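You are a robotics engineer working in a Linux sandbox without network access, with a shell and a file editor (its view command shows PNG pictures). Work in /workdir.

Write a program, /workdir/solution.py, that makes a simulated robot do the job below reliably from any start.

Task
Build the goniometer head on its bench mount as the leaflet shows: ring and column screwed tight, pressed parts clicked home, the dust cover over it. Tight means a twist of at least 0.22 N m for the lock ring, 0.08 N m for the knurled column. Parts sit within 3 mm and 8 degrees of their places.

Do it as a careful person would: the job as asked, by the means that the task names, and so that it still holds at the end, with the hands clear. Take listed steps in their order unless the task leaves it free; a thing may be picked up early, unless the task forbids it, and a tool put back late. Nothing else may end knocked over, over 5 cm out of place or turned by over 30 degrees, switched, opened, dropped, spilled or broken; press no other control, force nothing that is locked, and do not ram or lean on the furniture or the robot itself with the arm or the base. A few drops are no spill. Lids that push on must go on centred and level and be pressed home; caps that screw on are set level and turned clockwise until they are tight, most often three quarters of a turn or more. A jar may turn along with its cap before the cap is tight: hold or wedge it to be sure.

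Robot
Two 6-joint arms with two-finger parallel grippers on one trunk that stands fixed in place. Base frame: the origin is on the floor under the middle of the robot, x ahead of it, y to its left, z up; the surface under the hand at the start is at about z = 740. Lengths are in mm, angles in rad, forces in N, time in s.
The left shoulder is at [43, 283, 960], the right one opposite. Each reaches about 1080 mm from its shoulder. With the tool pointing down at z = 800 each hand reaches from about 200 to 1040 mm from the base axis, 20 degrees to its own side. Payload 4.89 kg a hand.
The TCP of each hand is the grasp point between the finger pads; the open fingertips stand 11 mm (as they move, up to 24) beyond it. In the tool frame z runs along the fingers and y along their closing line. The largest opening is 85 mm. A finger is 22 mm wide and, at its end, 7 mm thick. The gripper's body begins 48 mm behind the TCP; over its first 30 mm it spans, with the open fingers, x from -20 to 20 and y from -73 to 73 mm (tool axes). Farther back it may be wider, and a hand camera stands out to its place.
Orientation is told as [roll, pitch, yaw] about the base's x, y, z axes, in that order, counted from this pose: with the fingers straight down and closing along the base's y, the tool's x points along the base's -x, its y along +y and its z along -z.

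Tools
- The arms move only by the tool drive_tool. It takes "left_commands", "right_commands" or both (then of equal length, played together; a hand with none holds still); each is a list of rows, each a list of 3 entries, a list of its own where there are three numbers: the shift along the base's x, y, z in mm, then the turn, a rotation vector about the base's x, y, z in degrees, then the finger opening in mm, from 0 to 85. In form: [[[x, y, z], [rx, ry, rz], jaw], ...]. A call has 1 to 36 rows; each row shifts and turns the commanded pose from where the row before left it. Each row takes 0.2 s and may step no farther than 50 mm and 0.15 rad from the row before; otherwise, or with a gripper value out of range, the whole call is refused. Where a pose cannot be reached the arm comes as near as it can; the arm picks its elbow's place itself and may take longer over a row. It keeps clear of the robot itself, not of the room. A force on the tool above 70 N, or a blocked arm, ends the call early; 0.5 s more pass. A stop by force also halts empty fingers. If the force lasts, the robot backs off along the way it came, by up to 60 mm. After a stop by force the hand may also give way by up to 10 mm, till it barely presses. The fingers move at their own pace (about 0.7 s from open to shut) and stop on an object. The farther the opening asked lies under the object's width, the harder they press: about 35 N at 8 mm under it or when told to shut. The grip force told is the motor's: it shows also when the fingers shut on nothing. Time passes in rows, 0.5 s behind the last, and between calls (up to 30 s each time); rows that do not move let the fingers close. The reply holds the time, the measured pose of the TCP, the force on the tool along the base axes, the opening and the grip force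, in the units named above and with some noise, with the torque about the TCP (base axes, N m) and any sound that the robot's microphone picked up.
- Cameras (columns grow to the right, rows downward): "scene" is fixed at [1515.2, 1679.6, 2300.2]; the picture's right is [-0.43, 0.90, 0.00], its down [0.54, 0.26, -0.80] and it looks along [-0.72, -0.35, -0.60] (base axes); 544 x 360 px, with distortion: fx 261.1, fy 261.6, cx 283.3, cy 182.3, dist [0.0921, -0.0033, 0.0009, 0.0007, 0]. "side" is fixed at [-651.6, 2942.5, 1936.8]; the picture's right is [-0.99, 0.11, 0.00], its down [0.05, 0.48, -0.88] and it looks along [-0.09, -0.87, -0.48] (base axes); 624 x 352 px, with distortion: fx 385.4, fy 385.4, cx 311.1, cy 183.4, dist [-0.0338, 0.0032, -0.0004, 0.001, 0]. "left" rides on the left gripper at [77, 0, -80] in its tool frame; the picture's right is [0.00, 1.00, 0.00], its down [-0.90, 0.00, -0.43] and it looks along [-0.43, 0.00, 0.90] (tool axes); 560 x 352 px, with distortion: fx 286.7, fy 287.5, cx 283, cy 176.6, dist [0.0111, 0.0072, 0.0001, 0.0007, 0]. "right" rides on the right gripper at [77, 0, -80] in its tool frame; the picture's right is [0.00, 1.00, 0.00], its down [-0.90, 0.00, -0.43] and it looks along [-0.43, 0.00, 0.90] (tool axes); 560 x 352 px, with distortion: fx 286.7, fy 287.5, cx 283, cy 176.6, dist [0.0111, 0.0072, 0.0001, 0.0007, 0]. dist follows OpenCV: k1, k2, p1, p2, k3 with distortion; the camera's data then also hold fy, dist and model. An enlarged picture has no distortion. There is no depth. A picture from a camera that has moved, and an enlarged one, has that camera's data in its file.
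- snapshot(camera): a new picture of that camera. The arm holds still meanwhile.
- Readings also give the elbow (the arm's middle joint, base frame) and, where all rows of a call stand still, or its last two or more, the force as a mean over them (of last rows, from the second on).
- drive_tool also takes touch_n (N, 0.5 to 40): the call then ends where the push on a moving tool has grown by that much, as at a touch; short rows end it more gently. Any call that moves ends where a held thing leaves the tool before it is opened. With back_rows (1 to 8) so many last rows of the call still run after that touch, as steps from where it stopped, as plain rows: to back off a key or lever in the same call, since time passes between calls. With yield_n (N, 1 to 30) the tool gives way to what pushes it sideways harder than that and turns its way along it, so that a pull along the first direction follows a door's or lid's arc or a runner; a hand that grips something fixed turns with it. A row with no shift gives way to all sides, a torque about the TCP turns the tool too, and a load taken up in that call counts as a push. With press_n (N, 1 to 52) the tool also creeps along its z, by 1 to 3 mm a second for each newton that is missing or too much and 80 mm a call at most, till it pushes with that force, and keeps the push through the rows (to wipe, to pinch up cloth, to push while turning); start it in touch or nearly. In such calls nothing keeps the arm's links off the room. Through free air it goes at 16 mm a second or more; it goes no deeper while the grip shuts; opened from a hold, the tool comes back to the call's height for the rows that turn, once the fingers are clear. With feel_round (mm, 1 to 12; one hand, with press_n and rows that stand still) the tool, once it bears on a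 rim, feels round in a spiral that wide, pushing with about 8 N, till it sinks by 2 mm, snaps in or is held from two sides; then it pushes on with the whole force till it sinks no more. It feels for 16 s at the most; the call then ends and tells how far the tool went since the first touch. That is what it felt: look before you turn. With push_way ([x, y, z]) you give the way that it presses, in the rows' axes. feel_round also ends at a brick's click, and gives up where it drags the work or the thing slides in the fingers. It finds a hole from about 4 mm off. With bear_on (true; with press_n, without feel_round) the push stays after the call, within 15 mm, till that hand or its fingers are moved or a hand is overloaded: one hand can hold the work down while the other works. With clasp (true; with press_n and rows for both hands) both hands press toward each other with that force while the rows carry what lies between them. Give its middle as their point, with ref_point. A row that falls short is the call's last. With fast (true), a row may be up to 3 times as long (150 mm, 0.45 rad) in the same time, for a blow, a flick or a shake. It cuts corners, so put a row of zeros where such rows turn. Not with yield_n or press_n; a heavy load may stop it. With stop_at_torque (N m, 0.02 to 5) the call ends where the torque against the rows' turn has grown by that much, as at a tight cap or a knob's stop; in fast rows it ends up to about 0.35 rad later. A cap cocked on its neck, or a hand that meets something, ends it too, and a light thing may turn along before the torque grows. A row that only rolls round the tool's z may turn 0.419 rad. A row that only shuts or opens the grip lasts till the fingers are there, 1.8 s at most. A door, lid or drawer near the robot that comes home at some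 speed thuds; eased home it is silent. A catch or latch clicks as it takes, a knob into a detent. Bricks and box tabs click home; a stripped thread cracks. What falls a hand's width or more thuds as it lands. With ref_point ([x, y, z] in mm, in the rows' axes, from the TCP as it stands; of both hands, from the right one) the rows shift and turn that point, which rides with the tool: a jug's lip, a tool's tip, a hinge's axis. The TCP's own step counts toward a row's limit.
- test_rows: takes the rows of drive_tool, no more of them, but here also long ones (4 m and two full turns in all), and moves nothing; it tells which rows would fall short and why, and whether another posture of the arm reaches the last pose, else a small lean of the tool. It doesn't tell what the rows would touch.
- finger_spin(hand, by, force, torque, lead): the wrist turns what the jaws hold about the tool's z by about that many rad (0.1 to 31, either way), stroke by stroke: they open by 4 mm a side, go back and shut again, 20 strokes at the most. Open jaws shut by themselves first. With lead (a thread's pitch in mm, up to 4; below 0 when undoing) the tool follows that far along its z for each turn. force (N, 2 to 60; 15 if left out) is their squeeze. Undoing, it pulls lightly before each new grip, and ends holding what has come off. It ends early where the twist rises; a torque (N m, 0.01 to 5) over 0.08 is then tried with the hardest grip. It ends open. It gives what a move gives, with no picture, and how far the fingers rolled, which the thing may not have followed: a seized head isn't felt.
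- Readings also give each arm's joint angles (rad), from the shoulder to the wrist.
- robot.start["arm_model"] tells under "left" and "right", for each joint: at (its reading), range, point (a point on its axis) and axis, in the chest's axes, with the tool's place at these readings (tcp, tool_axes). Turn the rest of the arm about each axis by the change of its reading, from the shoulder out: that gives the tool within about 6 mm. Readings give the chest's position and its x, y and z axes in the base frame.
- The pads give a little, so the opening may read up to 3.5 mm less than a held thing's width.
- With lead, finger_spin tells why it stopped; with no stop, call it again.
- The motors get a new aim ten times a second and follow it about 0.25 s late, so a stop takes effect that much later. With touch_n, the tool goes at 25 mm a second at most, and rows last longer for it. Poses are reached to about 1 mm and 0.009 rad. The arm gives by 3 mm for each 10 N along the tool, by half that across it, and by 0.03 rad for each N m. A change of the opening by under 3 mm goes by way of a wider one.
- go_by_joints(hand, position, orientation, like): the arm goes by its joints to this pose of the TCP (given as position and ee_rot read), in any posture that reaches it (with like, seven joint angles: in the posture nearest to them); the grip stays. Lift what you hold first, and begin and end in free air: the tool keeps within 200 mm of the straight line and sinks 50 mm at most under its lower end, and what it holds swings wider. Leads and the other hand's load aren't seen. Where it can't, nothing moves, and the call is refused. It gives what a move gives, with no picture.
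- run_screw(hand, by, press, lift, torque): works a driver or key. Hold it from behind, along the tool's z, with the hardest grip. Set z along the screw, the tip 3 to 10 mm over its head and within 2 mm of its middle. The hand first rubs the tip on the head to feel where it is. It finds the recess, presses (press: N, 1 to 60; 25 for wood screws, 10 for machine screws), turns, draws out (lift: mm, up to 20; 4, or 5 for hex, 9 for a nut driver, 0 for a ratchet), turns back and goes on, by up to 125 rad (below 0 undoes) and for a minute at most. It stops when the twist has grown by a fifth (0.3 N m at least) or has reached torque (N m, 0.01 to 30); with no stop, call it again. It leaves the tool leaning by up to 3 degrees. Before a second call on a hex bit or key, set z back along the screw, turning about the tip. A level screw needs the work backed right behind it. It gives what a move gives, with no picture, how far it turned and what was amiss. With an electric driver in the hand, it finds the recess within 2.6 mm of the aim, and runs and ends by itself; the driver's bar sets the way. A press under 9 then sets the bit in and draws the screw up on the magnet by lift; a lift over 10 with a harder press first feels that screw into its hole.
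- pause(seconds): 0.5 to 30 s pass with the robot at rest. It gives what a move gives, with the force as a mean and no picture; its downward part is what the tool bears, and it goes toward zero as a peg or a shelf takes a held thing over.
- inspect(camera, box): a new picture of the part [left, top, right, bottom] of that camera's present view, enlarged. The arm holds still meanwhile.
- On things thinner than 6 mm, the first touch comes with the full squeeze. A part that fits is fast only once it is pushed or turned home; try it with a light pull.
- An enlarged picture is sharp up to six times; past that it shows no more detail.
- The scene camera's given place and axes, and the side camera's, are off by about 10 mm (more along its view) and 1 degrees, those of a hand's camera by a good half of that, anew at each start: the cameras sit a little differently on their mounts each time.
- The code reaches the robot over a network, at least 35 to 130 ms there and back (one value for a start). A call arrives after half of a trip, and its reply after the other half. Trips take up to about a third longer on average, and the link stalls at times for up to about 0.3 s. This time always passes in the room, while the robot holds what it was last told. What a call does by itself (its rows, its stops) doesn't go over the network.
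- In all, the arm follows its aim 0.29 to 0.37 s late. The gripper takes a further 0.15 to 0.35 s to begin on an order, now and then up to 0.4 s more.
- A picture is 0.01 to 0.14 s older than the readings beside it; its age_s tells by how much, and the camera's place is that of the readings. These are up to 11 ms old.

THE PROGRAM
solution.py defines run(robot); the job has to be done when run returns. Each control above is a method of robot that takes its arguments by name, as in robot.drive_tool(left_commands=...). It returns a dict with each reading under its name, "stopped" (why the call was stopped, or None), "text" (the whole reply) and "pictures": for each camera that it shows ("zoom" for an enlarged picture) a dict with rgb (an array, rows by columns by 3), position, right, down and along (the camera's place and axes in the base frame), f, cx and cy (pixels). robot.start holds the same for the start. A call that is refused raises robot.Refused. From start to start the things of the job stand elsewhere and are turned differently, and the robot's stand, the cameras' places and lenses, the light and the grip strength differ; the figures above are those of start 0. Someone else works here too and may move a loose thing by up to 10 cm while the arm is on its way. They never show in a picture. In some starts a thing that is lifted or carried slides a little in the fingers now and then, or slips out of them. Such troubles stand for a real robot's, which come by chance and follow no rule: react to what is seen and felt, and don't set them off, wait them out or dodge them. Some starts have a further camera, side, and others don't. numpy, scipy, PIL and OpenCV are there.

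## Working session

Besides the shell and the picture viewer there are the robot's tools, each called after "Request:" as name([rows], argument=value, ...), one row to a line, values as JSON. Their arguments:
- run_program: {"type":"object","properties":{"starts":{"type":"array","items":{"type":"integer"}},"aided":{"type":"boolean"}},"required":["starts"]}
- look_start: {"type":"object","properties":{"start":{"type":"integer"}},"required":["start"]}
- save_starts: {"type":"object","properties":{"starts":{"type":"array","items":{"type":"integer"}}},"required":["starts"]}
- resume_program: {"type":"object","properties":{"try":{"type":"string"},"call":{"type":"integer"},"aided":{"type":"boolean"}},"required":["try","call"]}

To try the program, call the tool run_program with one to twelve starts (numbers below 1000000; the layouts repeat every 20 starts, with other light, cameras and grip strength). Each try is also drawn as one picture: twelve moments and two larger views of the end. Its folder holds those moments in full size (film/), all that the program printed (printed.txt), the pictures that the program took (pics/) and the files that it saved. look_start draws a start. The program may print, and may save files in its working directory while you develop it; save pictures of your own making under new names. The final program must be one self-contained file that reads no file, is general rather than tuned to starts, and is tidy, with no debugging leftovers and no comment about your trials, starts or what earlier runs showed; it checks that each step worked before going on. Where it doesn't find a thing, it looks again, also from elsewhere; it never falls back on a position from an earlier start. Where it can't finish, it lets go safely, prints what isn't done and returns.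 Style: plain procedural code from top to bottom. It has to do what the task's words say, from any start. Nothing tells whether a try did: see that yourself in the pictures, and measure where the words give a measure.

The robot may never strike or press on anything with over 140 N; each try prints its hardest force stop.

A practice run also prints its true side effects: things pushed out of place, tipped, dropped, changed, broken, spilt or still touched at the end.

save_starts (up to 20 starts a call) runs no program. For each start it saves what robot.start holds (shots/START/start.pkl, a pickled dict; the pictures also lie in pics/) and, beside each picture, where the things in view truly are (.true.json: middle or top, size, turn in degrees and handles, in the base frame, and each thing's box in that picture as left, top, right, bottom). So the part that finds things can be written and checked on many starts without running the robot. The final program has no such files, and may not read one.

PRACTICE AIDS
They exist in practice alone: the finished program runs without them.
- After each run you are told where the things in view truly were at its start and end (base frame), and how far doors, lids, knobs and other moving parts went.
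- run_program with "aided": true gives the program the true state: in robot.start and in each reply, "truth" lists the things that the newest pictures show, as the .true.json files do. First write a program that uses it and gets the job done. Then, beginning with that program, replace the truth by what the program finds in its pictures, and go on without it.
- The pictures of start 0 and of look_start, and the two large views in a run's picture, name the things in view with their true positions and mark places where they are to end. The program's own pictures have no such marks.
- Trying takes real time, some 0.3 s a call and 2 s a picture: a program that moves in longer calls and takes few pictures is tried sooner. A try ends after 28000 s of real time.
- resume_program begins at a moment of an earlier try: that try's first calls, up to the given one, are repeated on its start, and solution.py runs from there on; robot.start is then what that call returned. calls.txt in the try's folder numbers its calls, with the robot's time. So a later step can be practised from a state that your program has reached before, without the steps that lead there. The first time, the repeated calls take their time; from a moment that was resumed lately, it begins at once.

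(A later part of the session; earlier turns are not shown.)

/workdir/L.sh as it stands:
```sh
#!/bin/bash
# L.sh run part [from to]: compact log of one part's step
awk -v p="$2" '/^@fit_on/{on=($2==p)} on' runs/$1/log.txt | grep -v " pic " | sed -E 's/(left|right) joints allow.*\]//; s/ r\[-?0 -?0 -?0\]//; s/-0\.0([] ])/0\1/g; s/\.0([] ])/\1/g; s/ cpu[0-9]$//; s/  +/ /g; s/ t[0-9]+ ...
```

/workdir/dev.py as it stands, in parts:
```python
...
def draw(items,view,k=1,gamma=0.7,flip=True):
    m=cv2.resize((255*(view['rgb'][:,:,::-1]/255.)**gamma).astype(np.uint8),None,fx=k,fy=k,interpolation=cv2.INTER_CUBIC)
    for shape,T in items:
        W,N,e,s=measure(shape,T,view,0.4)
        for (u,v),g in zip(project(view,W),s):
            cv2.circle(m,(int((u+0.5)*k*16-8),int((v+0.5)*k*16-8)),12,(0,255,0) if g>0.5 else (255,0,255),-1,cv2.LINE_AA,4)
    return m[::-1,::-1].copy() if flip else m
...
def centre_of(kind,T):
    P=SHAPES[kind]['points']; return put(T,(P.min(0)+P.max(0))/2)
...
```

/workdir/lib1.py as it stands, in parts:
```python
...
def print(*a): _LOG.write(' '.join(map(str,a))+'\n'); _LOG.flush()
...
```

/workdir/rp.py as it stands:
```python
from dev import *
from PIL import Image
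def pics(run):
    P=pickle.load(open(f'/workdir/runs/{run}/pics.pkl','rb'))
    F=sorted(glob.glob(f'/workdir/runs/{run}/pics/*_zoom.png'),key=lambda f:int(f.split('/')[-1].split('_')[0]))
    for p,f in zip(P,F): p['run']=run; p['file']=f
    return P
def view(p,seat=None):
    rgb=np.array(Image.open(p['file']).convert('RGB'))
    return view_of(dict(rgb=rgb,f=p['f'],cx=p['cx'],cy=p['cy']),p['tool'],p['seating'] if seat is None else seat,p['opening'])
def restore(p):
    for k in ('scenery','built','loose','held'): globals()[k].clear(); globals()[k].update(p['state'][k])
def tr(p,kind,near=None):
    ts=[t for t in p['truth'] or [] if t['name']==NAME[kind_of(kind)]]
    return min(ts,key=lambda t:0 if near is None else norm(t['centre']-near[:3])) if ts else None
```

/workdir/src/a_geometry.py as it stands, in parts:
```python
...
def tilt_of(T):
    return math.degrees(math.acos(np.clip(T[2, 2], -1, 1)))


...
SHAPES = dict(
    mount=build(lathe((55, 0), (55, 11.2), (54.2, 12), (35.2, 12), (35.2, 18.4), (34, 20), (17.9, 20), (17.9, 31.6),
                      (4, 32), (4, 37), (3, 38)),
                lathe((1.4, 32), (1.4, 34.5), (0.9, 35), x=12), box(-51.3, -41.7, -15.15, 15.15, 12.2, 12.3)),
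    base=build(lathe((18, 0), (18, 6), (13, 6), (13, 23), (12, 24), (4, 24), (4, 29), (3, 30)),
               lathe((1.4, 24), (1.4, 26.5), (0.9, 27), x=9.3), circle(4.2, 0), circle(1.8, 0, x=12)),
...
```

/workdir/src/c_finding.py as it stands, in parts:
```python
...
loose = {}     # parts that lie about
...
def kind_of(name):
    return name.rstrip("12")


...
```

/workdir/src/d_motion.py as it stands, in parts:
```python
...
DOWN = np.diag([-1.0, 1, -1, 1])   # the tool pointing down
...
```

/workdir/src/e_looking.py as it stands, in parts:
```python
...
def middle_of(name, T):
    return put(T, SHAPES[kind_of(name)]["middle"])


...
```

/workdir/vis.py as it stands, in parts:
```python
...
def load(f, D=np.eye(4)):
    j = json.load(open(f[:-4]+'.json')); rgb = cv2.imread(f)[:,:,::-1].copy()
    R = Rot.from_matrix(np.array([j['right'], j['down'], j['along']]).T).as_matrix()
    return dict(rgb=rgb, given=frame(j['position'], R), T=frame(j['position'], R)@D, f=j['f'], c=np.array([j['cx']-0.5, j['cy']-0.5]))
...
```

```bash
cd /workdir && ./L.sh 017_start237 lower | grep -v "^ *~" | cut -c1-150 | head -120
```

```text
@fit_on lower call 212
 @identify lower [583.7 337.5 746] y-153.1 t13.4
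 #213 r16 d[-240.4 -450.3 197] r[-0 -0 91] j85 > [429.4 -417.7 1064.1] F[-0.1 0.1 0.4] Mz0.01 op85.0/0 
 #214 l9 d[96.6 -169.2 -70] j85 > [525.4 249.3 990.9] F[-0.5 -0.5 0.4] Mz0.00 op85.5/0 
 #216 l8 d[90 120 0] j85 > [614.6 369.9 990.8] F[0 -0.1 -0.6] Mz0.02 op85.5/0 
 =identify lower [583.8 338.3 746] y-153.1 t13.1 ERR[0.6 0.3 -0.2] dyaw-0.1 tilt13/13
 @plan lower
 =plan left w49+12 tip[-4.2 0 2.5] yaw-63/88 lean13/0
 @pick lower
 #218 l18 d[-27 -15.4 -183.9] r[-13 -7 -63] j62 > [589.1 354.4 803.7] F[-0.1 0.2 -0.2] Mz0.00 op61.9/0 
 #220 l4 d[-1.5 -5.6 -22] j62 > [587.5 350 783.1] F[-0.3 -1.1 -0.6] Mz-0.01 op61.9/0 
 #221 l3 d[0.1 -0.9 -0.9] j62 > [587.6 349.2 782.1] F[0.4 -0.5 0.1] Mz0.02 op61.9/0 
 #222 l6 d[0 -3.1 -13.1] j62 touch_n=4 > [587.7 346.3 769.3] F[0.3 -0.5 0.4] Mz0.01 op61.9/0 
 #223 l3 d[0 -0.5 -0.8] j62 > [587.9 345.3 768.5] F[-0.5 -1 -0.5] Mz0.03 op61.9/0 
 #224 l1 j0 > [587.9 345.3 768.6] F[0.5 0.8 1] Mz0.04 op50.1/39 
 #226 LOST hest position: [-0.0, 0.0, 960] | chest axes: [[1.0, 0.0, 0], [0.0, 1.0, 0], [0.0, 0.0, 1]] | stopped in row 5 (left hand): the held thing 
 !pick Setback('it has left the fingers')
 @back_off 
 #227 l1 j8 > [587.5 345 792.8] F[0.8 -0.1 0] Mz0.01 op8.3/0 
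 #228 l4 d[0.1 5.4 23.4] j8 > [587.3 350.7 815.5] F[0.6 -0.8 0.9] Mz0.01 op8.3/0 
 #229 l3 d[0 0 133.8] j8 > [587.5 350.6 951] F[-0.2 0 1] Mz-0.01 op8.3/0 
 =back_off None
 @survey 
 #230 l13 d[99.4 -150.4 110] r[13 7 63] j85 > [685.8 200.9 1060.3] F[0.4 0.1 0.1] Mz-0.02 op85.2/0 
 #231 r12 d[257 220 0] j85 > [685.2 -199.1 1064.1] F[0.2 0.1 -0.4] Mz-0.04 op85.0/0 
 #242 l10 d[-250 0 0] j85 > [437.8 201.2 1059.3] F[0.7 0.1 -0.2] Mz-0.02 op85.2/0 
 #243 r10 d[-248.2 -0.9 -4.3] j85 > [437.9 -198.7 1060.1] F[-0.7 -0.1 -0.1] Mz0.01 op85.0/0 
 =survey cover [790.8 -207.1 745.9] y0 t0.4 | sample [602.7 -130.8 761.7] y19.1 t123.4 | lower [586.1 341.2 745.2] y-154 t11.4 | upper [599.4 110.7 74
 @identify lower [586.1 341.2 745.2] y-154 t11.4
 #254 r6 d[-7 -220 0] j85 > [429.7 -418.9 1059.6] F[0.5 0.9 0.3] Mz0.02 op85.0/0 
 #255 l7 d[92.1 54.1 -70] j85 > [528.1 255.9 990.7] F[0.7 -0.2 -0.1] Mz-0.03 op85.2/0 
 #257 l8 d[91.1 118.2 -0.7] j85 > [619.5 373.7 990.4] F[0.1 -1 -0.1] Mz0.00 op85.2/0 
 =identify lower [586.9 340.3 745.6] y-153.8 t13.3 ERR[-0.5 0.3 -0.5] dyaw-0.8 tilt13/13
 @plan lower
 =plan left w49+12 tip[-4.2 0 2.5] yaw-63/88 lean13/0
 @pick lower
 #259 l18 d[-29.7 -17.5 -183.2] r[-13 -9 -63] j62 > [590.3 354.9 807.2] F[-0.3 -0.9 -0.5] Mz-0.01 op61.9/0 
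 #261 l4 d[0.9 -6.3 -25.3] r[0 0 1] j62 > [591 348.6 781.3] F[-0.2 -0.7 0.4] Mz0.02 op61.9/0 
 #262 l3 d[-0.4 1.3 0.1] j62 > [591 350.9 781.2] F[-0.4 0.2 0.8] Mz-0.01 op61.9/0 
 #263 l6 d[0.3 -3.1 -13.1] j62 touch_n=4 > [590.9 347.5 767.8] F[0.2 -1 -0.3] Mz0.00 op61.9/0 
 #264 l1 j0 > [591 347.6 767.9] F[0.3 0 0.2] Mz-0.03 op49.9/38 
 #266 l5 d[0 0 24] j0 > [591 347.6 791.6] F[-0.5 -0.3 -0.6] Mz0.01 op49.9/39 
 =pick True held [-0.7 -4.1 23.5] [-0.1 0 -0.2] ERR[0.7 -1.1 0.1] dyaw-0.6 tilt13/11
 @slide_on 
 #267 l26 d[78.9 -284 67.7] r[11 19 150] j0 P[3 45.1 25.7] F[0.2 -0.1 -0.3] Mz-0.04 op49.9/38 
 @has_slid 
 =has_slid False held [-0.7 -4.1 23.5] [-0.1 0 -0.2] ERR[0.2 1.1 -0.8] dyaw0 tilt0/3
 @measure_head 
 =measure_head mount [670.5 20.2 748] y-1 ERR[0.5 0.2 0] dyaw0 tilt0/0 | rail [670.5 20.2 804] y-0.8 t0 ERR[-0.4 0.5 0] dyaw0.2 tilt0/0
 #270 l2 d[-3 -10.8 0] j0 P[1 34 25.4] F[-0.6 0 -0.7] Mz0.01 op49.9/38 
 #271 l7 d[0 0 -22] j0 touch_n=4 P[1 33.1 4.2] F[-0.2 0.4 -0.4] Mz-0.01 op49.9/39 
 #272 l3 d[-0.7 0 -0.9] j0 P[-0.1 33 3.3] F[-0.4 -0.7 -1.1] Mz-0.02 op49.9/39 
 #273 l6 d[0 0 -3.3] j0 touch_n=3 P[0.1 33 -0.1] F[-0.3 0.2 0.7] Mz-0.01 op49.9/38 
 #274 l5 d[-0.1 -4 0] j0 P[-0.5 29.8 -0.4] F[0.3 -0.3 -1] Mz0.03 op49.9/39 
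 #275 l5 d[-0.1 -3.8 0] j0 P[0.1 27.2 -0.5] F[-1 3.1 0.2] Mz-0.04 op49.9/38 
 #276 l5 d[-0.1 -5.2 0] j0 P[0 24 -0.3] F[-2.1 6.6 1] Mz0.00 op49.9/38 
 #277 l7 d[-0.1 -9 0] j0 P[0.1 15.8 -0.2] F[-3.3 9.9 0.1] Mz-0.04 op49.9/38 
 #278 l3 d[-0.5 1.5 0] j0 P[0.1 15.6 -0.2] F[-1.4 6.7 -1.9] Mz-0.02 op49.9/38 
 #279 l3 d[-0.2 1 -0.8] j0 P[0.2 15.4 -0.2] F[-0.7 3.2 2.6] Mz-0.01 op49.9/39 
 #280 l3 d[-0.1 0.5 1.1] j0 P[0.1 15.3 -0.2] F[0.9 2.9 -2.6] Mz0.00 op49.9/38 
 #281 l7 d[0.3 18.7 0] j0 P[-0.6 32.9 0] F[0.5 0 0] Mz-0.01 op49.9/38 
 #282 l6 d[2.7 10.7 24.1] r[-1 -0 -0] j0 P[1.3 44.5 24.5] F[1.6 -0.1 -0.2] Mz0.02 op49.9/38 
 @has_slid 
 =has_slid False held [-0.7 -4.1 23.5] [-0.1 0 -0.2] ERR[0.2 0.9 0] dyaw0 tilt1/3
 @measure_head 
 =measure_head mount [671.1 20.3 748] y0 ERR[0.1 0.3 0] dyaw0 tilt0/0 | rail [671.1 20.3 804] y0.4 t0 ERR[0.1 0.6 0] dyaw0.4 tilt0/0
 #285 l2 d[-2.7 -11 0] r[0 -0 1] j0 P[-1.1 33.9 24.2] F[0.4 -0.3 -0.2] Mz0.03 op49.9/38 
 #286 l7 d[0 0 -22] j0 touch_n=4 P[-0.9 33 1.2] F[0.1 0.4 -0.6] Mz-0.01 op49.9/38 
 #287 l3 d[0.6 0 1.2] j0 P[0 33 2.3] F[-0.4 0.6 0.2] Mz-0.04 op49.9/38 
 #288 l6 d[0 0 -3.8] j0 touch_n=3 P[0 32.9 -0.8] F[0.1 0.1 0] Mz0.02 op49.9/39 TOUCH
 #289 l5 d[0 -3.9 0] j0 P[0.3 28.7 -0.5] F[0.2 1.4 0] Mz-0.02 op49.9/39 
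 #290 l4 d[0 -2.7 0] j0 P[0.3 27.5 -0.7] F[2.7 3.4 0.2] Mz0.06 op49.9/39 
 #291 l5 d[0 -5.5 0] j0 P[0.3 24.4 -0.7] F[1.2 7.3 0.9] Mz0.00 op49.9/38 
 #292 l3 d[0.2 1.1 0.4] j0 P[0.4 24.1 -0.7] F[-0.7 6.4 2.1] Mz-0.02 op49.9/39 
 #293 l3 d[-0.1 1 0.9] j0 P[0.4 23.9 -0.7] F[1.5 2.7 -2.6] Mz-0.01 op49.9/38 
 #294 l3 d[0.2 0.4 -1.1] j0 P[0.4 23.8 -0.7] F[0.4 2.5 0.2] Mz-0.01 op49.9/39 
 #295 l4 d[-0.1 10.2 0] j0 P[0.4 32.7 -0.3] F[0.1 -0.7 -1.8] Mz0.01 op49.9/38 
 #296 l6 d[2.2 10.4 25.8] j0 P[1.8 44 25.9] F[0.3 0.3 -1.4] Mz0.01 op49.9/39 
 @has_slid 
 =has_slid False held [-0.7 -4.1 23.5] [-0.1 0 -0.2] ERR[0.3 1.4 -0.6] dyaw-0.5 tilt1/3
 @measure_head 
 =measure_head mount [671.5 20.1 748] y0.2 ERR[0.5 0.1 0] dyaw0.2 tilt0/0 | rail [671.5 20.1 804] y0.6 t0 ERR[-0.6 0.4 0] dyaw0.6 tilt0/0
 #299 l2 d[-2.3 -11.2 0] j0 P[-0.2 32.5 25.8] F[-0.1 0.5 -0.4] Mz0.00 op49.9/38 
 #300 l7 d[0 0 -22] j0 touch_n=4 P[-0.1 32.7 3.1] F[0.6 0.1 -0.2] Mz0.00 op49.9/38 
 #301 l9 d[0 0 -6.1] j0 touch_n=3 P[-0.2 33.5 -0.8] F[-0.5 -0.1 0.4] Mz-0.02 op49.9/38 TOUCH
 #302 l5 d[0 -4.5 0] j0 P[-0.1 28.3 -0.4] F[1 -0.6 0.6] Mz0.03 op49.9/38 
 #303 l4 d[0 -2.3 0] j0 P[0.3 27.4 -0.7] F[0 5.7 -0.3] Mz0.03 op49.9/38 
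 #304 l5 d[0.1 -5.4 0] j0 P[0.2 23.1 -0.4] F[-0.8 6.3 2.4] Mz-0.03 op49.9/38 
 #305 l6 d[0.1 -8.1 0] j0 P[0.3 16 -0.2] F[-2 10.4 0.9] Mz-0.01 op49.9/38 
 #306 l3 d[-0.3 1.6 0.4] j0 P[0.2 15.8 -0.2] F[2.6 4.6 0.2] Mz0.04 op49.9/38 
 #307 l3 d[0.4 0.7 0.1] j0 P[0.2 15.6 -0.2] F[0 1.5 0.9] Mz0.05 op49.9/38 
 #308 l7 d[-0.2 18.4 0] j0 P[0 32 0.6] F[0.5 -0.8 -0.6] Mz0.02 op49.9/38 
 =slide_on False
 @back_off 
 #309 l4 d[0 0 15] j0 P[0.8 32.4 15.3] F[-0.8 -0.3 -0.7] Mz0.00 op49.9/38 
 @put_down 
 #310 l25 d[-76.5 294.2 -59.2] r[-10 -19 -152] j0 > [591.2 345.6 787.4] F[-0.2 0.3 -0.2] Mz0.03 op49.9/39 
 #311 l3 d[0 0 -10] j0 touch_n=5 > [591.2 345.5 779.1] F[-0.2 0.6 -1.2] Mz0.01 op49.9/38 
 #312 l15 d[0 0 -18] j0 touch_n=2.5 > [591.1 346.5 768.1] F[0.5 -0.5 1.7] Mz0.01 op49.9/38 TOUCH
 #313 l1 j57 > [591.1 346.5 768.1] F[-0.5 -0.6 0.2] Mz0.00 op57.4/0 
 #314 l5 d[-0.6 5.5 23.4] j57 > [590.6 351.6 792.5] F[-0.1 -0.4 -0.4] Mz0.01 op57.4/0 
 =put_down None
 #315 l1 j65 > [590.7 351.5 792.5] F[-0.5 0.6 0.1] Mz0.01 op65.1/0 
 #316 l5 d[-0.6 5.5 23.4] j65 > [589.8 356.8 815.8] F[-0.1 0.2 0.5] Mz-0.02 op65.1/0 
 #317 l4 d[0 0 135.2] j65 > [588.7 356.9 950.1] F[0.6 0.2 0.1] Mz-0.02 op65.1/0 
 =back_off None
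 @identify lower [588.1 338.8 746] y-152.8 t13.1
 #318 l13 d[-59 -105.4 40] r[12 9 63] j85 > [530.1 252.7 991.5] F[-0.3 0.3 -0.1] Mz-0.03 op85.2/0 
 #320 l8 d[90 120 0] j85 > [621.6 373 986.7] F[-0.8 0.7 -0.3] Mz-0.02 op85.2/0 
 =identify lower [587.3 340 745.7] y-153 t12.5 ERR[0 -0.1 -0.5] dyaw-1 tilt12/12
 @plan lower
 =plan left w49+12 tip[-4.2 0 2.5] yaw117/-89 lean12/0
 @pick lower
 #322 l24 d[-30.7 -17.4 -179.8] r[-12 13 116] j62 > [590.1 353.8 808.7] F[0 0.5 -0.4] Mz0.05 op62.4/0 
 #324 l4 d[0.7 -3.3 -27.2] j62 > [591.4 351.5 781.6] F[-0.3 0.4 0] Mz0.01 op62.4/0 
 #325 l3 d[-0.4 -0.7 0] j62 > [591.3 350.3 781.4] F[0.8 -0.4 0.6] Mz0.00 op62.4/0 
 #326 l6 d[0 -2.9 -13.2] j62 touch_n=4 > [590.4 348 769.2] F[-0.3 0.3 -0.1] Mz-0.01 op62.4/0 
 #327 l3 d[0.3 -0.4 -0.9] j62 > [590.3 348 767.8] F[-0.2 -0.3 0] Mz-0.01 op62.4/0 
 #328 l1 j0 > [591.3 347.1 768] F[-0.1 0.3 -0.2] Mz-0.01 op50.1/38 
 #330 l5 d[0 0 24] j0 > [591 346.8 792.5] F[-0.7 -1 -1] Mz-0.01 op50.1/38 
```

```bash
cd /workdir && grep -l nudge_home runs/01[4-6]*/log.txt; ./L.sh 017_start236 pin2 | grep -v "^ *~" | cut -c1-200 | sed -n '1,75p'
```

```text
runs/015_start25/log.txt
runs/016_start209/log.txt
@fit_on pin2 call 293
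 @identify pin [510.1 -304.2 749.8] y-170.8 t97.7
 #294 l16 d[-190.5 460.3 172] r[-0 -0 -90] j85 > [426.9 420.5 1059.7] F[0.7 0 0.7] Mz0.02 op84.8/0 
 #295 r9 d[2.7 204 -70] j85 > [431.5 -214.5 989.8] F[-0.5 -0.4 -0.2] Mz-0.02 op85.0/0 
 #297 r8 d[90 -120 0] j85 > [523.2 -334.9 988.5] F[-0.7 -0.3 -0.4] Mz0.00 op85.0/0 
 =identify pin [510.6 -304.9 746] y-148.8 t90.1 ERR[0.6 0 0] dyaw27.2 tilt90/90
 @plan pin2
 =plan None
 @plan pin2
 =plan None
 @set_aside 
 @plan pin2
 =plan right w12+12 tip[2.6 -1.3 26.5] yaw4/45 lean0/6
 @pick pin2
 #299 r11 d[-38.7 29.2 -182.6] r[0 -0 4] j24 > [488.4 -310.5 807.9] F[0.1 0.7 0.2] Mz0.01 op23.9/0 
 #301 r4 d[-4.8 3.9 -26.4] j24 > [480 -304.8 782] F[-0.2 0.2 0] Mz0.02 op23.9/0 
 #302 r3 d[2.6 -1.4 -0.4] j24 > [482.8 -305.6 782.1] F[-0.7 0.4 0.3] Mz-0.03 op23.9/0 
 #303 r3 d[0.6 -0.9 -0.5] j24 > [483.1 -306.5 781.3] F[-0.1 0.2 0.2] Mz0.02 op23.9/0 
 #304 r6 d[0 0 -13.5] j24 touch_n=4 > [483.6 -305 766.7] F[0 -0.3 -0.2] Mz0.00 op23.9/0 
 #305 r3 d[0.1 -1.3 0.5] j24 > [483.4 -306.2 766.7] F[-0.9 0.5 -0.2] Mz-0.04 op23.9/0 
 #306 r1 j0 > [482.5 -306.8 766.7] F[0.5 -0.2 0] Mz0.01 op11.2/20 
 #308 r5 d[0 0 24] j0 > [483.4 -307.7 791.7] F[-0.4 1.1 -0.5] Mz-0.04 op11.2/21 
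 =pick True held [-27.9 0.4 20.7] [0 0 0.1] ERR[0.3 0.8 0] dyaw26.9 tilt90/90
 @put_down 
 #309 r29 d[48.2 520.1 5.9] r[-6 -3 41] j0 > [532.2 212.1 795.6] F[0 1.2 1] Mz0.02 op11.2/21 
 #310 r3 d[0 0 -10] j0 touch_n=5 > [531.5 213.2 786.8] F[-0.3 -0.3 -0.1] Mz0.00 op11.2/21 
 #311 r15 d[0 0 -18] j0 touch_n=2.5 > [531 213.9 774.1] F[-0.6 0.6 -0.4] Mz-0.02 op11.2/21 TOUCH
 #312 r1 j19 > [531 213.9 774] F[0.7 -0.4 0.6] Mz0.03 op18.7/0 
 #313 r5 d[-1.8 1.9 23.9] j19 > [528 215.2 799.5] F[0.7 -0.2 1.4] Mz-0.01 op18.7/0 
 =put_down None
 =set_aside True
 @identify pin [552 232.4 753.9] y-101.1 t89.9
 #314 r4 d[0 0 152] j19 > [527.6 217 950] F[0.1 0.2 0.9] Mz-0.01 op18.7/0 
 #315 r16 d[-99.2 -635.8 110] r[6 2 -45] j85 > [429.1 -419.7 1056.9] F[0.5 -0.2 -0.5] Mz-0.02 op85.2/0 
 #316 l11 d[49.5 -290.1 -70] j85 > [477.8 133.6 986.5] F[-0.6 0 -1.1] Mz0.02 op84.8/0 
 #318 l8 d[91.6 116.3 3] j85 > [567.7 245.3 993] F[-0.2 -0.1 -0.3] Mz0.01 op84.8/0 
 =identify pin [552.8 231.4 753.9] y-100.8 t89.9 ERR[0.2 -0.3 0] dyaw34.2 tilt90/90
 @plan pin2
 =plan left w12+12 tip[-3.9 2.6 16.7] yaw-134/-4 lean59/29
 @pick pin2
 #320 l28 d[-65.9 -65.3 -202.2] r[88 3 -112] j24 > [503 184 950.2] F[0.2 1 -0.7] Mz0.01 op24.6/0 left hand out of reach, approached as far as the arm can: row 19 (row 19:
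 !pick Setback('the arm was stopped on its way')
 @back_off 
 =back_off None
 @identify pin [552.8 231.4 753.9] y-100.8 t89.9
 #321 l22 d[-22.7 -55.1 39.8] r[-84 -2 110] j85 > [479.7 128.5 989.8] F[0.1 0 -0.4] Mz0.01 op84.9/0 
 #323 l8 d[90 120 0] j85 > [569.7 247.9 988.6] F[-0.4 0.2 1.1] Mz-0.01 op84.9/0 
 =identify pin [552.6 231.5 753.9] y-100.9 t89.9 ERR[0.1 -0.2 0] dyaw34.1 tilt90/90
 @plan pin2
 =plan left w12+12 tip[-3.9 2.6 16.7] yaw-134/-4 lean59/29
 @pick pin2
 #325 l28 d[-68.7 -68.6 -199] r[88 3 -112] j24 > [504.8 182.2 952.5] F[-0.1 0.8 0] Mz0.00 op24.6/0 left hand out of reach, approached as far as the arm can: row 19 (row 1
 !pick Setback('the arm was stopped on its way')
 @back_off 
 =back_off None
 @survey 
 #326 l22 d[237.2 67.8 107.5] r[-84 -2 110] j85 > [741.2 251.3 1058.9] F[0.3 -0.1 0] Mz0.02 op85.3/0 
 #327 r12 d[312 170 0] j85 > [746 -250.9 1056.9] F[-0.2 0.3 0.3] Mz0.00 op85.2/0 
 #338 l10 d[-250 0 0] j85 > [491.3 252.8 1059.2] F[0.5 0.8 -0.8] Mz0.03 op85.3/0 
 #339 r10 d[-254 0.9 3.2] j85 > [484.6 -248 1061.4] F[0.1 -1 -0.5] Mz0.03 op85.2/0 
 =survey cover [581.2 -408.4 736.1] y0 t0.2 | sample [570.2 -279.4 760] y8.4 | column [479.4 57.5 740] y2.9 t0 | cup [518.5 37.1 748] y-32.6 t0 | pin2 [553.3 231 753.9] y
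 @identify pin [553.3 231 753.9] y-132 t89.8
 #350 r6 d[-54.6 -172.2 -1.6] j85 > [435 -418.4 1060.6] F[-0.6 -0.3 -0.6] Mz-0.03 op85.2/0 
 #351 l8 d[-10.5 -124 -69.5] j85 > [480.5 128.8 990.6] F[-0.2 -0.2 1.2] Mz0.02 op85.3/0 
 #353 l8 d[90 120 0] j85 > [572.3 246.5 990.1] F[-0.3 0.1 0.1] Mz0.00 op85.3/0 
 =identify pin [552.7 231.2 753.9] y-131.4 t89.8 ERR[0.1 -0.4 -0.1] dyaw3.6 tilt90/90
 @plan pin2
 =plan left w12+12 tip[-3 0.2 18.2] yaw45/-153 lean44/44
 @pick pin2
 #355 l17 d[-64.4 -60.3 -187.5] r[20 -44 40] j24 > [503.1 184.9 804.8] F[0.1 0.6 -0.4] Mz-0.02 op24.6/0 
 #357 l5 d[18.2 15.4 -20.8] j24 > [523.8 202.3 783.1] F[-0.3 -0.2 0.9] Mz-0.01 op24.6/0 
 #358 l3 d[-1.7 -1.5 0.7] j24 > [522.3 200.2 782.9] F[0.5 -0.2 0.5] Mz-0.03 op24.6/0 
 #359 l3 d[-0.7 0 0.9] j24 > [522 199.9 783.9] F[0.4 0.5 -0.4] Mz0.01 op24.6/0 
 #360 l6 d[6.7 6.7 -9.6] j24 touch_n=4 > [529.1 206.2 774.3] F[-1.4 0.3 0.2] Mz0.03 op24.6/0 
 #361 l1 j0 > [529.1 206.2 774.4] F[0.3 -0.3 0.1] Mz0.02 op12.0/21 
```

```bash
cd /workdir && grep -n "^ *#320 \|^ *#325 " runs/017_start236/log.txt | cut -c1-420; grep -n "^320\b\|^ *320[ :.]" runs/017_start236/calls.txt | cut -c1-900; head -c 600 runs/017_start236/calls.txt; python3 - <<'P'
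import pickle,numpy as np
s=pickle.load(open('/workdir/shots/0/start.pkl','rb'))
m=s['arm_model']['left']; print(np.round(m['range'],2).tolist(), np.round(m['at'],2))
P
```

```text
506:  #320 t594 l28 d[-65.9 -65.3 -202.2] r[88 3 -112] j24  > [503.0 184.0 950.2]  F[0.2 1.0 -0.7] Mz0.01 op24.6/0 left hand out of reach, approached as far as the arm can: row 19 (row 19: the arm would meet the robot's body; short by 3.0 mm and 0.07 rad)
519:  #325 t610 l28 d[-68.7 -68.6 -199.0] r[88 3 -112] j24  > [504.8 182.2 952.5]  F[-0.1 0.8 0.0] Mz0.00 op24.6/0 left hand out of reach, approached as far as the arm can: row 19 (row 19: the arm would meet the robot's body; short by 3.0 mm and 0.07 rad)
320:320 593.6 s drive_tool
1 2.4 s drive_tool
2 4.9 s drive_tool
3 4.9 s inspect
4 5.0 s inspect
5 5.1 s inspect
6 5.2 s inspect
7 5.2 s inspect
8 5.4 s inspect
9 5.5 s inspect
10 5.5 s inspect
11 5.6 s inspect
12 5.7 s inspect
13 8.5 s drive_tool
14 11.3 s drive_tool
15 11.3 s inspect
16 11.4 s inspect
17 11.5 s inspect
18 11.6 s inspect
19 11.7 s inspect
20 11.8 s inspect
21 11.9 s inspect
22 12.0 s inspect
23 12.1 s inspect
24 12.2 s inspect
25 23.8 s drive_tool
26 26.1 s drive_tool
27 26.1 s inspect
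28 28.5 s drive_tool
29 28.7 s inspect
30 30.8 s drive_tool
31 30.9 s inspect
32 34.1 s drive_tool
33 34.1 s inspect
3[[-2.97, 2.97], [-1.66, 1.95], [0.0, 0.0], [0.03, 2.86], [-1.15, 4.76], [-2.97, 2.97], [-3.05, 3.05]] [0.12 0.3  0.   1.45 1.75 1.57 0.12]
```

```bash
cd /workdir && export OMP_NUM_THREADS=1 OPENBLAS_NUM_THREADS=1 && ./L.sh 017_start229 pin2 | grep -v "^ *~" | grep -v "^ *#" | cut -c1-200; ./L.sh 017_start226 pin1 | grep -v "^ *#" | cut -c1-200; ./L.sh 017_start238 pin2 | grep -v "^ *#" | cut -c1-200 | head -20
```

```text
@fit_on pin2 call 370
 @identify pin [573 -292.4 745.9] y-87.9 t89.8
 =identify pin [572.7 -293.2 745.9] y-87.2 t89.8 ERR[-0.4 -0.2 -0.1] dyaw2.8 tilt90/90
 @plan pin2
 =plan None
 @plan pin2
 =plan None
 @set_aside 
 @plan pin2
 =plan right w12+12 tip[4.7 -0.3 26.5] yaw89/0 lean0/0
 @pick pin2
 =pick False 
 =set_aside True
 @identify pin [572.3 -328.8 746.1] y95.8 t90.6
 =identify pin [573 -293.2 746] y92.8 t90.2 ERR[-0.1 -0.2 0] dyaw-176.2 tilt90/90
 @plan pin2
 =plan None
 @plan pin2
 =plan None
 @set_aside 
 @plan pin2
 =plan right w12+12 tip[-4.7 0.3 26.5] yaw89/0 lean0/0
 @pick pin2
 =pick True held [-26.3 0.1 20.4] [0 0 0] ERR[-0.6 0.2 -0.6] dyaw-176.1 tilt90/90
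 @put_down 
 =put_down None
 =set_aside True
 @identify pin [538.5 -219.5 745.9] y3.3 t89.9
 =identify pin [537.9 -219.4 745.9] y-176.7 t89.8 ERR[-0.1 -0.4 -0.1] dyaw3.3 tilt90/90
 @plan pin2
 =plan right w12+12 tip[-3 0.2 18.2] yaw0/160 lean44/44
 @pick pin2
 =pick True held [-11.5 -0.3 40.2] [0.1 0 0.1] ERR[1.5 -0.1 -0.5] dyaw4.8 tilt90/90
 @insert 
 @has_slid 
 =has_slid False held [-11.5 -0.3 40.2] [0.1 0 0.1] ERR[0.4 -0.3 -1.2] dyaw-10.4 tilt0/2
 @measure_head 
 =measure_head mount [669.9 19.8 748] y-0.3 ERR[-0.1 -0.2 0] dyaw-0.3 tilt0/0 | upper [669.9 19.8 823] y-0.5 t0 ERR[-1.1 -0.2 0] dyaw0.5 tilt0/0
 =insert True
 @where_on_head 
 @measure_head 
 =measure_head mount [670.4 19.9 748] y-0.4 ERR[0.4 -0.1 0] dyaw-0.4 tilt0/0 | upper [670.4 19.9 823] y-0.1 t0 ERR[0.4 -0.1 0] dyaw-0.1 tilt0/0
 =where_on_head [0 0 0.3] truth: ERR[-0.2 0 0] dyaw5.9 tilt0/0
=fit_on True cpu36
@fit_on pin1 call 257
 @identify pin [775 -81.6 745.9] y3.4 t89.8
 =identify pin [774.6 -81.8 745.9] y3.5 t89.8 ERR[-0.4 0.3 -0.1] dyaw-176.5 tilt90/90
 @plan pin1
 =plan None
 @plan pin1
 =plan None
 @set_aside 
 @plan pin1
 =plan right w12+12 tip[4.7 -0.3 15.5] yaw0/0 lean0/0
 @pick pin1
 ~ [0.76, 0.76]
 ~ [0.7, 0.75]
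 =pick True held [15.3 0 19.7] [0 0 -0.1] ERR[0.2 -0.4 -0.7] dyaw-177.8 tilt90/90
 @put_down 
 =put_down None
 =set_aside True
 @identify pin [522.2 221.4 753.9] y3.4 t89.8
 =identify pin [521.9 220.9 753.9] y3.3 t89.8 ERR[-0.1 -0.2 -0.1] dyaw-176.7 tilt90/90
 @plan pin1
 =plan left w12+12 tip[-3 0.2 18.2] yaw0/-63 lean44/44
 @pick pin1
 ~ [0.04, 0.04]
 !pick Setback('it is not where it was')
 @back_off 
 =back_off None
 @identify pin [521.9 220.9 753.9] y3.3 t89.8
 =identify None
 @identify pin [510.4 -227.4 745.9] y-177.1 t89.8
 =identify pin [510.2 -227.7 745.9] y-176.8 t89.8 ERR[0.2 -0.6 -0.1] dyaw3.2 tilt90/90
 @plan pin1
 =plan right w12+12 tip[-3 0.2 18.2] yaw0/86 lean44/44
 @pick pin1
 ~ [0.9, 0.9]
 ~ [0.5, 0.55]
 =pick True held [-12.2 0.4 40.7] [0 0 0] ERR[3.3 0.4 -0.2] dyaw2 tilt90/90
 @insert 
 @has_slid 
 ~ [0.88]
 =has_slid True held [-12.9 0.4 41.4] [0 0 0] ERR[-0.2 -0.1 -4.1] dyaw-75 tilt0/1
 !insert Setback('it has slid in the fingers')
 @back_off 
 @put_down 
 =put_down None
 =back_off None
 @survey 
 =survey cover [732.4 -188.1 746.9] y0 t0.4 | sample [569.8 -279.2 760] y0 | upper [496 119.1 744.6] y40 t12.8 | column [524.8 6.3 748] y-1.9 t0 | pin1 [529.8 160.2 753.9
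 @identify pin [529.8 160.2 753.9] y2 t89.8
 =identify pin [530.2 160.1 753.9] y0.6 t89.8 ERR[0.2 -0.6 -0.1] dyaw-176.4 tilt90/90
 @plan pin1
 =plan left w12+12 tip[-4.9 0.3 16.9] yaw-2/-63 lean59/29
 @pick pin1
 ~ [0.84, 0.84]
 ~ [0.7, 0.68]
 =pick True held [3.8 -0.1 41.9] [0 0 0] ERR[0.3 0.1 0] dyaw-176.6 tilt90/90
 @insert 
 @has_slid 
 ~ [0.73]
 =has_slid False held [3.8 -0.1 41.9] [0 0 0] ERR[0.2 0.2 -0.6] dyaw-176.3 tilt0/0
 @measure_head 
 ~ [0.59, 0.74, 0.59]
 =measure_head mount [620.2 -30.6 748] y-0.6 ERR[0.2 0.4 0] dyaw-0.6 tilt0/0 | lower [620.2 -30.6 811] y-0.5 t0 ERR[0 0.4 -0.5] dyaw0.5 tilt0/0
 =insert True
 @where_on_head 
 @measure_head 
 ~ [0.59, 0.52, 0.65]
 =measure_head mount [620.2 -30.7 748] y-0.7 ERR[0.2 0.3 0] dyaw-0.7 tilt0/0 | lower [620.2 -30.7 811] y-0.8 t0 ERR[0 0.3 -0.5] dyaw0.2 tilt0/0
 ~ [0.64, 0.64, 0.63, 0.47, 0.45]
 =where_on_head [0 0 -0.2] truth: ERR[-0.5 -0.1 0] dyaw-116.8 tilt0/0
=fit_on True cpu100
@fit_on pin2 call 339
 @identify pin [880.5 -179.9 745.9] y14.9 t89.8
 =identify None
 @identify pin [507.5 -129 745.9] y-95.1 t89.8
 =identify cup [504.8 -144.5 740] y19 ERR[-0.2 0.5 0] dyaw-126 tilt0/0
 @identify pin [690.4 -295.9 748] y-106.8 t67.9
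 =identify None cpu18
 @survey 
 =survey cover [785.4 -261.5 744] y0 t1.4 | sample [620.4 -229.1 760] y-4.4 | column [615.7 -307.7 740] y-0.6 t0 | pin2 [851.2 -268.5 740] y-2.3 t0 | cup [505 -144.6 740]
 @identify pin [851.2 -268.5 740] y-2.3 t0.0
 =identify pin [851.2 -268.8 740] y-0.9 ERR[0.2 0.2 0] dyaw133.1 tilt0/0
 @plan pin2
 =plan right w12+12 tip[6.4 -2.5 17.4] yaw157/-7 lean14/14
 @pick pin2
 ~ [0.88, 0.88]
 ~ [0.57, 0.6]
 =pick True held [-2.3 -0.6 43.2] [0 0 0] ERR[0.7 1.2 -0.1] dyaw133.4 tilt0/3
 @insert 
 @has_slid 
 ~ [0.66]
```

```bash
cd /workdir && export OMP_NUM_THREADS=1 OPENBLAS_NUM_THREADS=1 && cat > w12.py <<'P'
from rp import *
ims=[]
for run in sys.argv[1:]:
    P=pics(run)
    for i,p in enumerate(P):
        if 'pick' in p['by'] :
            restore(p); name=p['cur']
            if name not in loose: continue
            T=loose[name]; kind=kind_of(name)
            v=view(p); el=np.degrees(np.arcsin(-((middle_of(name,T)-v['T'][:3,3])/norm(middle_of(name,T)-v['T'][:3,3]))[2]))
            t=tr(p,kind,centre_of(kind,T))
            if t is None: continue
            if tilt_of(T)>60 or tilt_of(p['tool']@DOWN)>20:
                print(run[-3:],p['n'],name,'open%.0f el%.0f'%(p['opening'],el),'prior err',centre_of(kind,T)-t['centre'])
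                if run.endswith('226') and len(ims)<8: ims.append(cv2.resize(draw([(SHAPES[kind],T)],v),(400,250)))
ims+=[ims[0]*0]*(-len(ims)%3)
cv2.imwrite('v.png',np.vstack([np.hstack(ims[i:i+3]) for i in range(0,len(ims),3)]))
P
python3 w12.py $(cd runs; ls -d 017*)
```

```text
220 466 cup open30 el46 prior err [ 0.17 -0.2  -0.03]
220 472 cup open18 el37 prior err [-0.28 -0.31 -0.03]
220 485 cup open30 el60 prior err [ 0.39 -0.37 -0.03]
220 490 cup open18 el69 prior err [ 0.41 -0.17 -0.03]
223 370 cup open30 el88 prior err [-1.28  0.18 -2.  ]
223 375 cup open18 el83 prior err [-1.86  0.18 -2.  ]
226 264 pin1 open24 el59 prior err [-0.36  0.26 -0.07]
226 270 pin1 open12 el50 prior err [-0.66  0.25 -0.07]
226 284 pin1 open24 el73 prior err [-8.15 60.84 -0.07]
226 298 pin1 open24 el17 prior err [ 0.2  -0.61 -0.07]
226 303 pin1 open12 el9 prior err [ 1.46 -0.3  -0.07]
226 346 pin1 open24 el59 prior err [ 0.21 -0.63 -0.07]
226 353 pin1 open12 el67 prior err [-0.2  -0.5  -0.07]
226 419 pin2 open24 el16 prior err [ 0.38 -0.08 -0.07]
226 423 pin2 open11 el9 prior err [ 0.3  -0.1  -0.07]
229 377 pin2 open23 el60 prior err [-0.42 -0.16 -0.07]
229 382 pin2 open12 el52 prior err [-0.19 -0.08 -0.07]
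229 391 pin2 open24 el59 prior err [-0.11 -0.25 -0.04]
229 397 pin2 open12 el52 prior err [ 0.05 -0.17 -0.04]
229 410 pin2 open24 el19 prior err [-0.09 -0.38 -0.07]
229 417 pin2 open12 el12 prior err [ 0.25  0.79 -0.07]
234 81 base open38 el70 prior err [  8.36 -30.79  -0.35]
234 304 rail open62 el40 prior err [-0.28 -0.1   0.41]
234 310 rail open50 el31 prior err [0.45 0.02 0.41]
234 479 column open33 el60 prior err [-1.01 -0.5  -0.22]
234 483 column open21 el52 prior err [-1.29 -0.3  -0.22]
234 497 column open34 el75 prior err [ 0.07 -0.94 -0.22]
234 502 column open21 el82 prior err [ 0.33  0.68 -0.22]
236 226 pin1 open24 el17 prior err [ 0.03  0.29 -0.07]
236 232 pin1 open12 el9 prior err [ 0.53  0.37 -1.07]
236 300 pin2 open24 el59 prior err [ 0.63  0.   -0.  ]
236 307 pin2 open11 el48 prior err [ 0.15  0.04 -0.  ]
236 356 pin2 open25 el20 prior err [ 0.1  -0.44 -0.07]
236 362 pin2 open12 el12 prior err [-0.31  1.45 -0.07]
```

View /workdir/v.png

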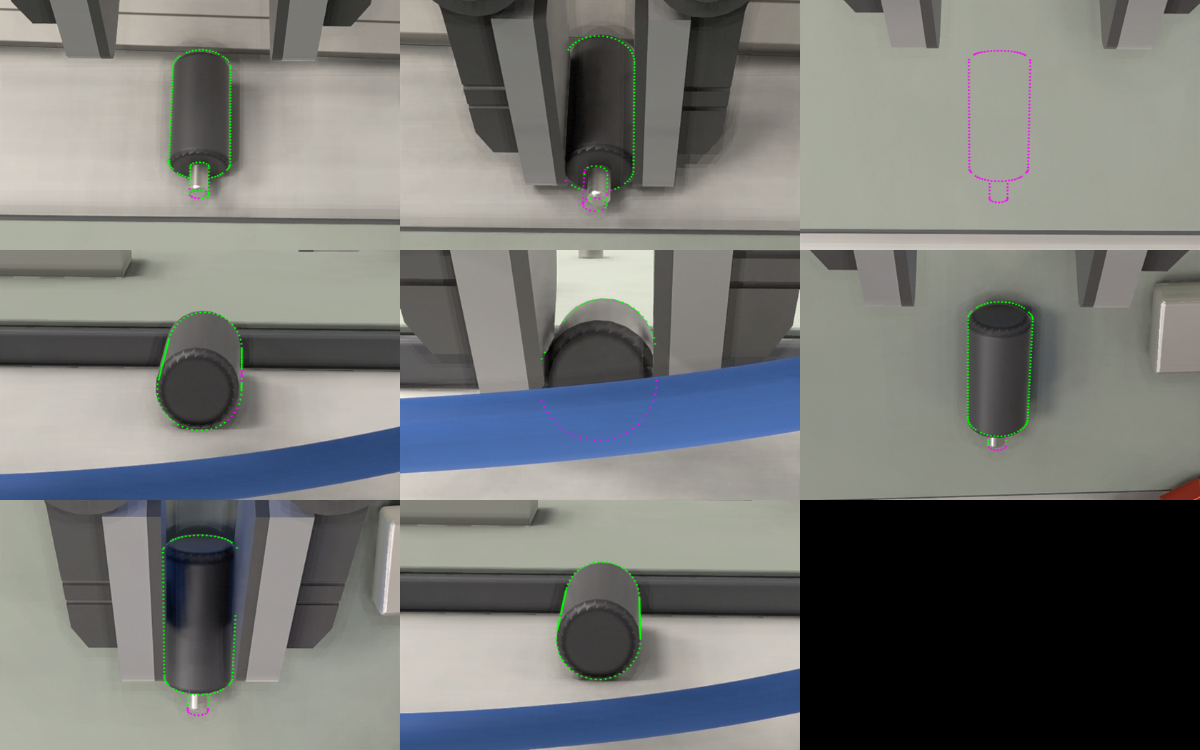

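```bash
cd /workdir && export OMP_NUM_THREADS=1 OPENBLAS_NUM_THREADS=1 && ./L.sh 017_start223 cup | grep -v "^ *~" | cut -c1-190 | sed -n '1,70p'; ./L.sh 017_start229 cover | grep -v "^ *[#~]" | cut -c1-200 | head -12
```

```text
@fit_on cup call 364
 @identify cup [453.1 -136.8 744.5] y-39.2 t31.7
 #365 r13 d[-173.8 -58.5 80] r[0 0 -49] j85 > [388.6 -46 990] F[-0.1 -0.1 -0.2] Mz0.00 op85.3/0 head pan, tilt: [-0.068, 0.927]
 #367 r8 d[90 -120 0] j85 > [479.2 -166.4 990.3] F[0.2 -0.2 -0.3] Mz0.02 op85.3/0 head pan, tilt: [-0.068, 0.927]
 =identify cup [448.7 -135.8 740] y-11.1 ERR[-1.3 0.2 -2] dyaw21.9 tilt0/19
 @plan cup
 =plan right w18+12 tip[-9.3 -4 7.5] yaw12/6 lean29/30
 @pick cup
 #369 r14 d[-9.2 34.8 -187] r[-3 30 12] j30 > [470 -132.5 802.6] F[-0.7 -0.7 -0.8] Mz-0.02 op29.9/0 head pan, tilt: [-0.068, 0.927]
 #371 r4 d[-13.3 -2.7 -22.5] j30 > [456.7 -134.5 780] F[-0.4 -0.5 -0.4] Mz0.03 op29.9/0 head pan, tilt: [-0.068, 0.927]
 #372 r6 d[-6.6 -1.4 -11.7] j30 touch_n=4 > [449.7 -136 769.1] F[-0.1 0.5 -0.7] Mz0.02 op29.9/0 head pan, tilt: [-0.068, 0.927]
 #373 r3 d[0.2 0.5 -0.5] j30 > [450.5 -135.9 768.4] F[1 -0.6 0.7] Mz0.01 op29.9/0 head pan, tilt: [-0.068, 0.927]
 #374 r1 j0 > [450.5 -135.9 768.4] F[0.7 -0.1 0.5] Mz0.02 op18.0/26 head pan, tilt: [-0.068, 0.927]
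 #376 r5 d[0 0 24] j0 > [450.7 -135.2 792.1] F[-0.7 0.7 -0.1] Mz-0.02 op18.0/26 head pan, tilt: [-0.068, 0.927]
 =pick True held [-12.4 0.1 25.6] [0 0 0] ERR[-1.3 -0.6 -2.3] dyaw22 tilt0/17
 @insert 
 #377 r18 d[145.3 158.7 120] r[0 0 -6] j0 P[23.4 4.7 24.7] F[0 0.8 -0.4] Mz0.01 op18.0/26 head pan, tilt: [-0.068, 0.927]
 @has_slid 
 =has_slid False held [-12.4 0.1 25.6] [0 0 0] ERR[-0.6 -0.1 -2.3] dyaw21.4 tilt0/17
 @measure_head 
 =measure_head mount [570.3 20.1 748] y-0.5 ERR[0.3 0.1 0] dyaw-0.5 tilt0/0 | column [570.3 20.1 835] y-1.8 t0 ERR[0.3 0.1 0] dyaw-175.8 tilt0/0
 #380 r3 d[-23.4 -2.5 0] j0 P[-0.5 0 24.9] F[0.3 0.5 -0.4] Mz0.03 op18.0/26 head pan, tilt: [-0.068, 0.927]
 #381 r6 d[0 0 -16] j0 touch_n=4 P[-0.2 0 9.3] F[0.2 -1.1 -0.6] Mz-0.02 op18.0/25 head pan, tilt: [-0.068, 0.927]
 #382 r8 d[0 0 -10.5] j0 touch_n=3 P[-0.5 0 5.5] F[-0.5 -1.3 0.9] Mz-0.02 op18.0/26 TOUCH
 #383 r8 j0 press_n=6 P[-0.6 0.1 5.3] F[-1.8 -0.1 4.3] Mz0.05 op18.0/26 head pan, tilt: [-0.068, 0.927]
 #384 r8 j0 press_n=14 P[0.4 0.5 3.4] F[-1 -0.5 12.4] Mz0.00 op18.0/26 head pan, tilt: [-0.068, 0.927]
 #385 r8 j0 press_n=14 P[0.9 0.5 2.7] F[0.4 0.3 14.2] Mz0.00 op18.0/26 head pan, tilt: [-0.068, 0.927]
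 #386 r8 j0 press_n=9 feel_round=2.5 P[1.5 -0.2 3.1] F[-0.9 2.3 6.9] Mz-0.02 op18.0/26 the right tool went since the first touch: [0.8, -1.0, 0.3] head pan, tilt: [-0.068
 #387 r8 j0 press_n=14 P[1.8 -0.2 2.8] F[-1.1 1.5 13.9] Mz0.01 op18.0/26 head pan, tilt: [-0.068, 0.927]
 #388 r3 d[-0.2 0.2 5.8] j0 P[1.3 -0.6 3] F[0.6 0.5 3] Mz0.04 op18.0/25 head pan, tilt: [-0.068, 0.927]
 #389 r3 d[0.1 0.1 1.3] j0 P[1.2 -0.7 3.8] F[-0.4 0.4 -0.2] Mz0.02 op18.0/26 head pan, tilt: [-0.068, 0.927]
 @has_slid 
 =has_slid True held [-8.4 0.1 18.7] [0 0 0] ERR[-1.5 0.4 4.8] dyaw23.4 tilt0/4
 #391 r1 d[0 0 0.2] j0 P[1.2 -0.7 11.9] F[0.1 0.2 0.7] Mz0.01 op18.0/26 head pan, tilt: [-0.068, 0.927]
 #392 r6 d[22 3 12.7] j0 P[22.4 2.4 25.3] F[-0.2 -0.2 -0.6] Mz0.02 op18.0/26 head pan, tilt: [-0.068, 0.927]
 @has_slid 
 =has_slid False held [-8.4 0.1 18.7] [0 0 0] ERR[-1.2 -0.2 4.3] dyaw23.4 tilt0/4
 @measure_head 
 =measure_head mount [569.8 19.9 748] y-0.5 ERR[-0.2 -0.1 0] dyaw-0.5 tilt0/0 | column [569.8 19.9 835] y-0.1 t0 ERR[-0.2 -0.1 0] dyaw-176.1 tilt0/0
 #395 r3 d[-24.4 -2.9 0] r[-0 -0 2] j0 P[-0.5 -1.2 25.2] F[-0.2 0.5 0.1] Mz0.00 op18.0/26 head pan, tilt: [-0.068, 0.927]
 #396 r6 d[0 0 -16] j0 touch_n=4 P[-0.4 -0.5 9.3] F[0.3 1.1 1.9] Mz-0.01 op18.0/26 head pan, tilt: [-0.068, 0.927]
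 #397 r3 d[0.3 0.4 -0.2] j0 P[-0.4 -0.5 9.2] F[-0.6 0.1 1.4] Mz0.02 op18.0/26 head pan, tilt: [-0.068, 0.927]
 #398 r3 d[0.3 0.4 -0.1] j0 P[-0.8 0.3 8.3] F[-0.6 0.3 0] Mz0.00 op18.0/26 head pan, tilt: [-0.068, 0.927]
 #399 r3 d[0.6 -0.2 0.5] j0 P[0.2 0.3 8.2] F[-0.4 0.4 0.1] Mz0.04 op18.0/26 head pan, tilt: [-0.068, 0.927]
 #400 r7 d[0 0 -9.4] j0 touch_n=3 P[0 0.1 6] F[-1.3 -0.7 1.2] Mz0.05 op18.0/25 TOUCH
 #401 r8 j0 press_n=6 P[0 0.2 5.7] F[-2 0 4.7] Mz0.02 op18.0/26 head pan, tilt: [-0.068, 0.927]
 #402 r8 j0 press_n=14 P[-0.1 0.4 5.3] F[-2.6 -0.8 12.4] Mz0.02 op18.0/26 head pan, tilt: [-0.068, 0.927] heard: snap
 #403 r3 d[-0.4 -0.1 5.2] j0 P[-0.2 0.2 5.9] F[-1 0.4 2.4] Mz-0.01 op18.0/26 head pan, tilt: [-0.068, 0.927] heard: pop
 =insert True
 #404 r1 j25 > [571.6 20.5 884.4] F[0.1 -0.3 0.3] Mz0.02 op25.2/0 head pan, tilt: [-0.068, 0.927]
 #405 r5 d[11.9 1.7 20.8] j25 > [584.3 21.5 905.1] F[0.5 1 0.5] Mz-0.02 op25.2/0 head pan, tilt: [-0.068, 0.927]
 @where_on_head 
 #406 r8 d[-24 -2.4 12.5] r[2 -30 -8] j85 > [560 19.3 917.6] F[-0.3 0 0.3] Mz0.00 op85.3/0 head pan, tilt: [-0.068, 0.927]
 @measure_head 
 =measure_head mount [570.2 19.9 748] y-0.6 ERR[0.2 -0.1 0] dyaw-0.6 tilt0/0 | column [570.2 19.9 835] y0 t0 ERR[-0.8 -0.1 0] dyaw-176 tilt0/0
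 =where_on_head [0 0 2.7] truth: ERR[-0.8 -0.1 -1] dyaw38 tilt0/0
 @nudge_home 
 #408 r5 d[10.4 0.1 5.6] j0 > [570.1 19.7 923.2] F[1.1 0.5 0.2] Mz0.01 op0.0/20 head pan, tilt: [-0.068, 0.927]
 #409 r7 d[0 0 -20] j0 touch_n=4 > [570.2 19.7 903.6] F[-0.5 0.4 0.6] Mz0.02 op0.0/21 head pan, tilt: [-0.068, 0.927]
 #410 r4 d[0 0 -6] j0 touch_n=3 > [570.2 19 898.3] F[-0.7 0 1.9] Mz-0.01 op0.0/21 head pan, tilt: [-0.068, 0.927]
 #411 r8 j0 press_n=6 > [570.3 19.2 897.1] F[-0.7 -0.9 4.9] Mz-0.02 op0.0/16 head pan, tilt: [-0.068, 0.927] heard: snap
 #412 r5 d[0 0 25] j0 > [571.2 18.9 920.1] F[-0.8 0.3 0.3] Mz0.01 op0.0/21 head pan, tilt: [-0.068, 0.927]
 =nudge_home None
 @where_on_head 
 #413 r5 d[-10.2 0.6 -2] j85 > [560.5 19.5 917.6] F[0.1 -0.5 1.1] Mz0.00 op85.4/0 head pan, tilt: [-0.068, 0.927]
 @measure_head 
 =measure_head mount [570.3 19.7 748] y-0.6 ERR[0.3 -0.3 0] dyaw-0.6 tilt0/0 | column [570.3 19.7 835] y0.1 t0 ERR[-0.7 -0.3 0] dyaw-175.9 tilt0/0
 =where_on_head [0 0 1.9] truth: ERR[-0.7 -0.3 0] dyaw38.1 tilt0/0
=fit_on True cpu19
@fit_on cover call 558
 @survey 
 =survey cover [847.4 -279.2 738.5] y-0.2 t7.4 cpu97
 @identify cover [847.4 -279.2 738.5] y-0.2 t7.4
 =identify cover [844.3 -279.2 744.9] y-0.2 t6.6 ERR[-0.8 0.2 0.4] dyaw-147.2 tilt7/7
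 @plan cover
 =plan right w20+12 tip[0 0 146] yaw-1/-2 lean6/0
 @pick cover
 =pick True held [-0.3 0.4 170.3] [-0.2 0.1 0] ERR[-0.3 -0.1 0.8] dyaw-147.2 tilt7/7
 @insert 
 @has_slid 
 =has_slid False held [-1.5 1.3 171.4] [-0.4 -0.3 0] ERR[0 0.7 0] dyaw-146.8 tilt1/0
```

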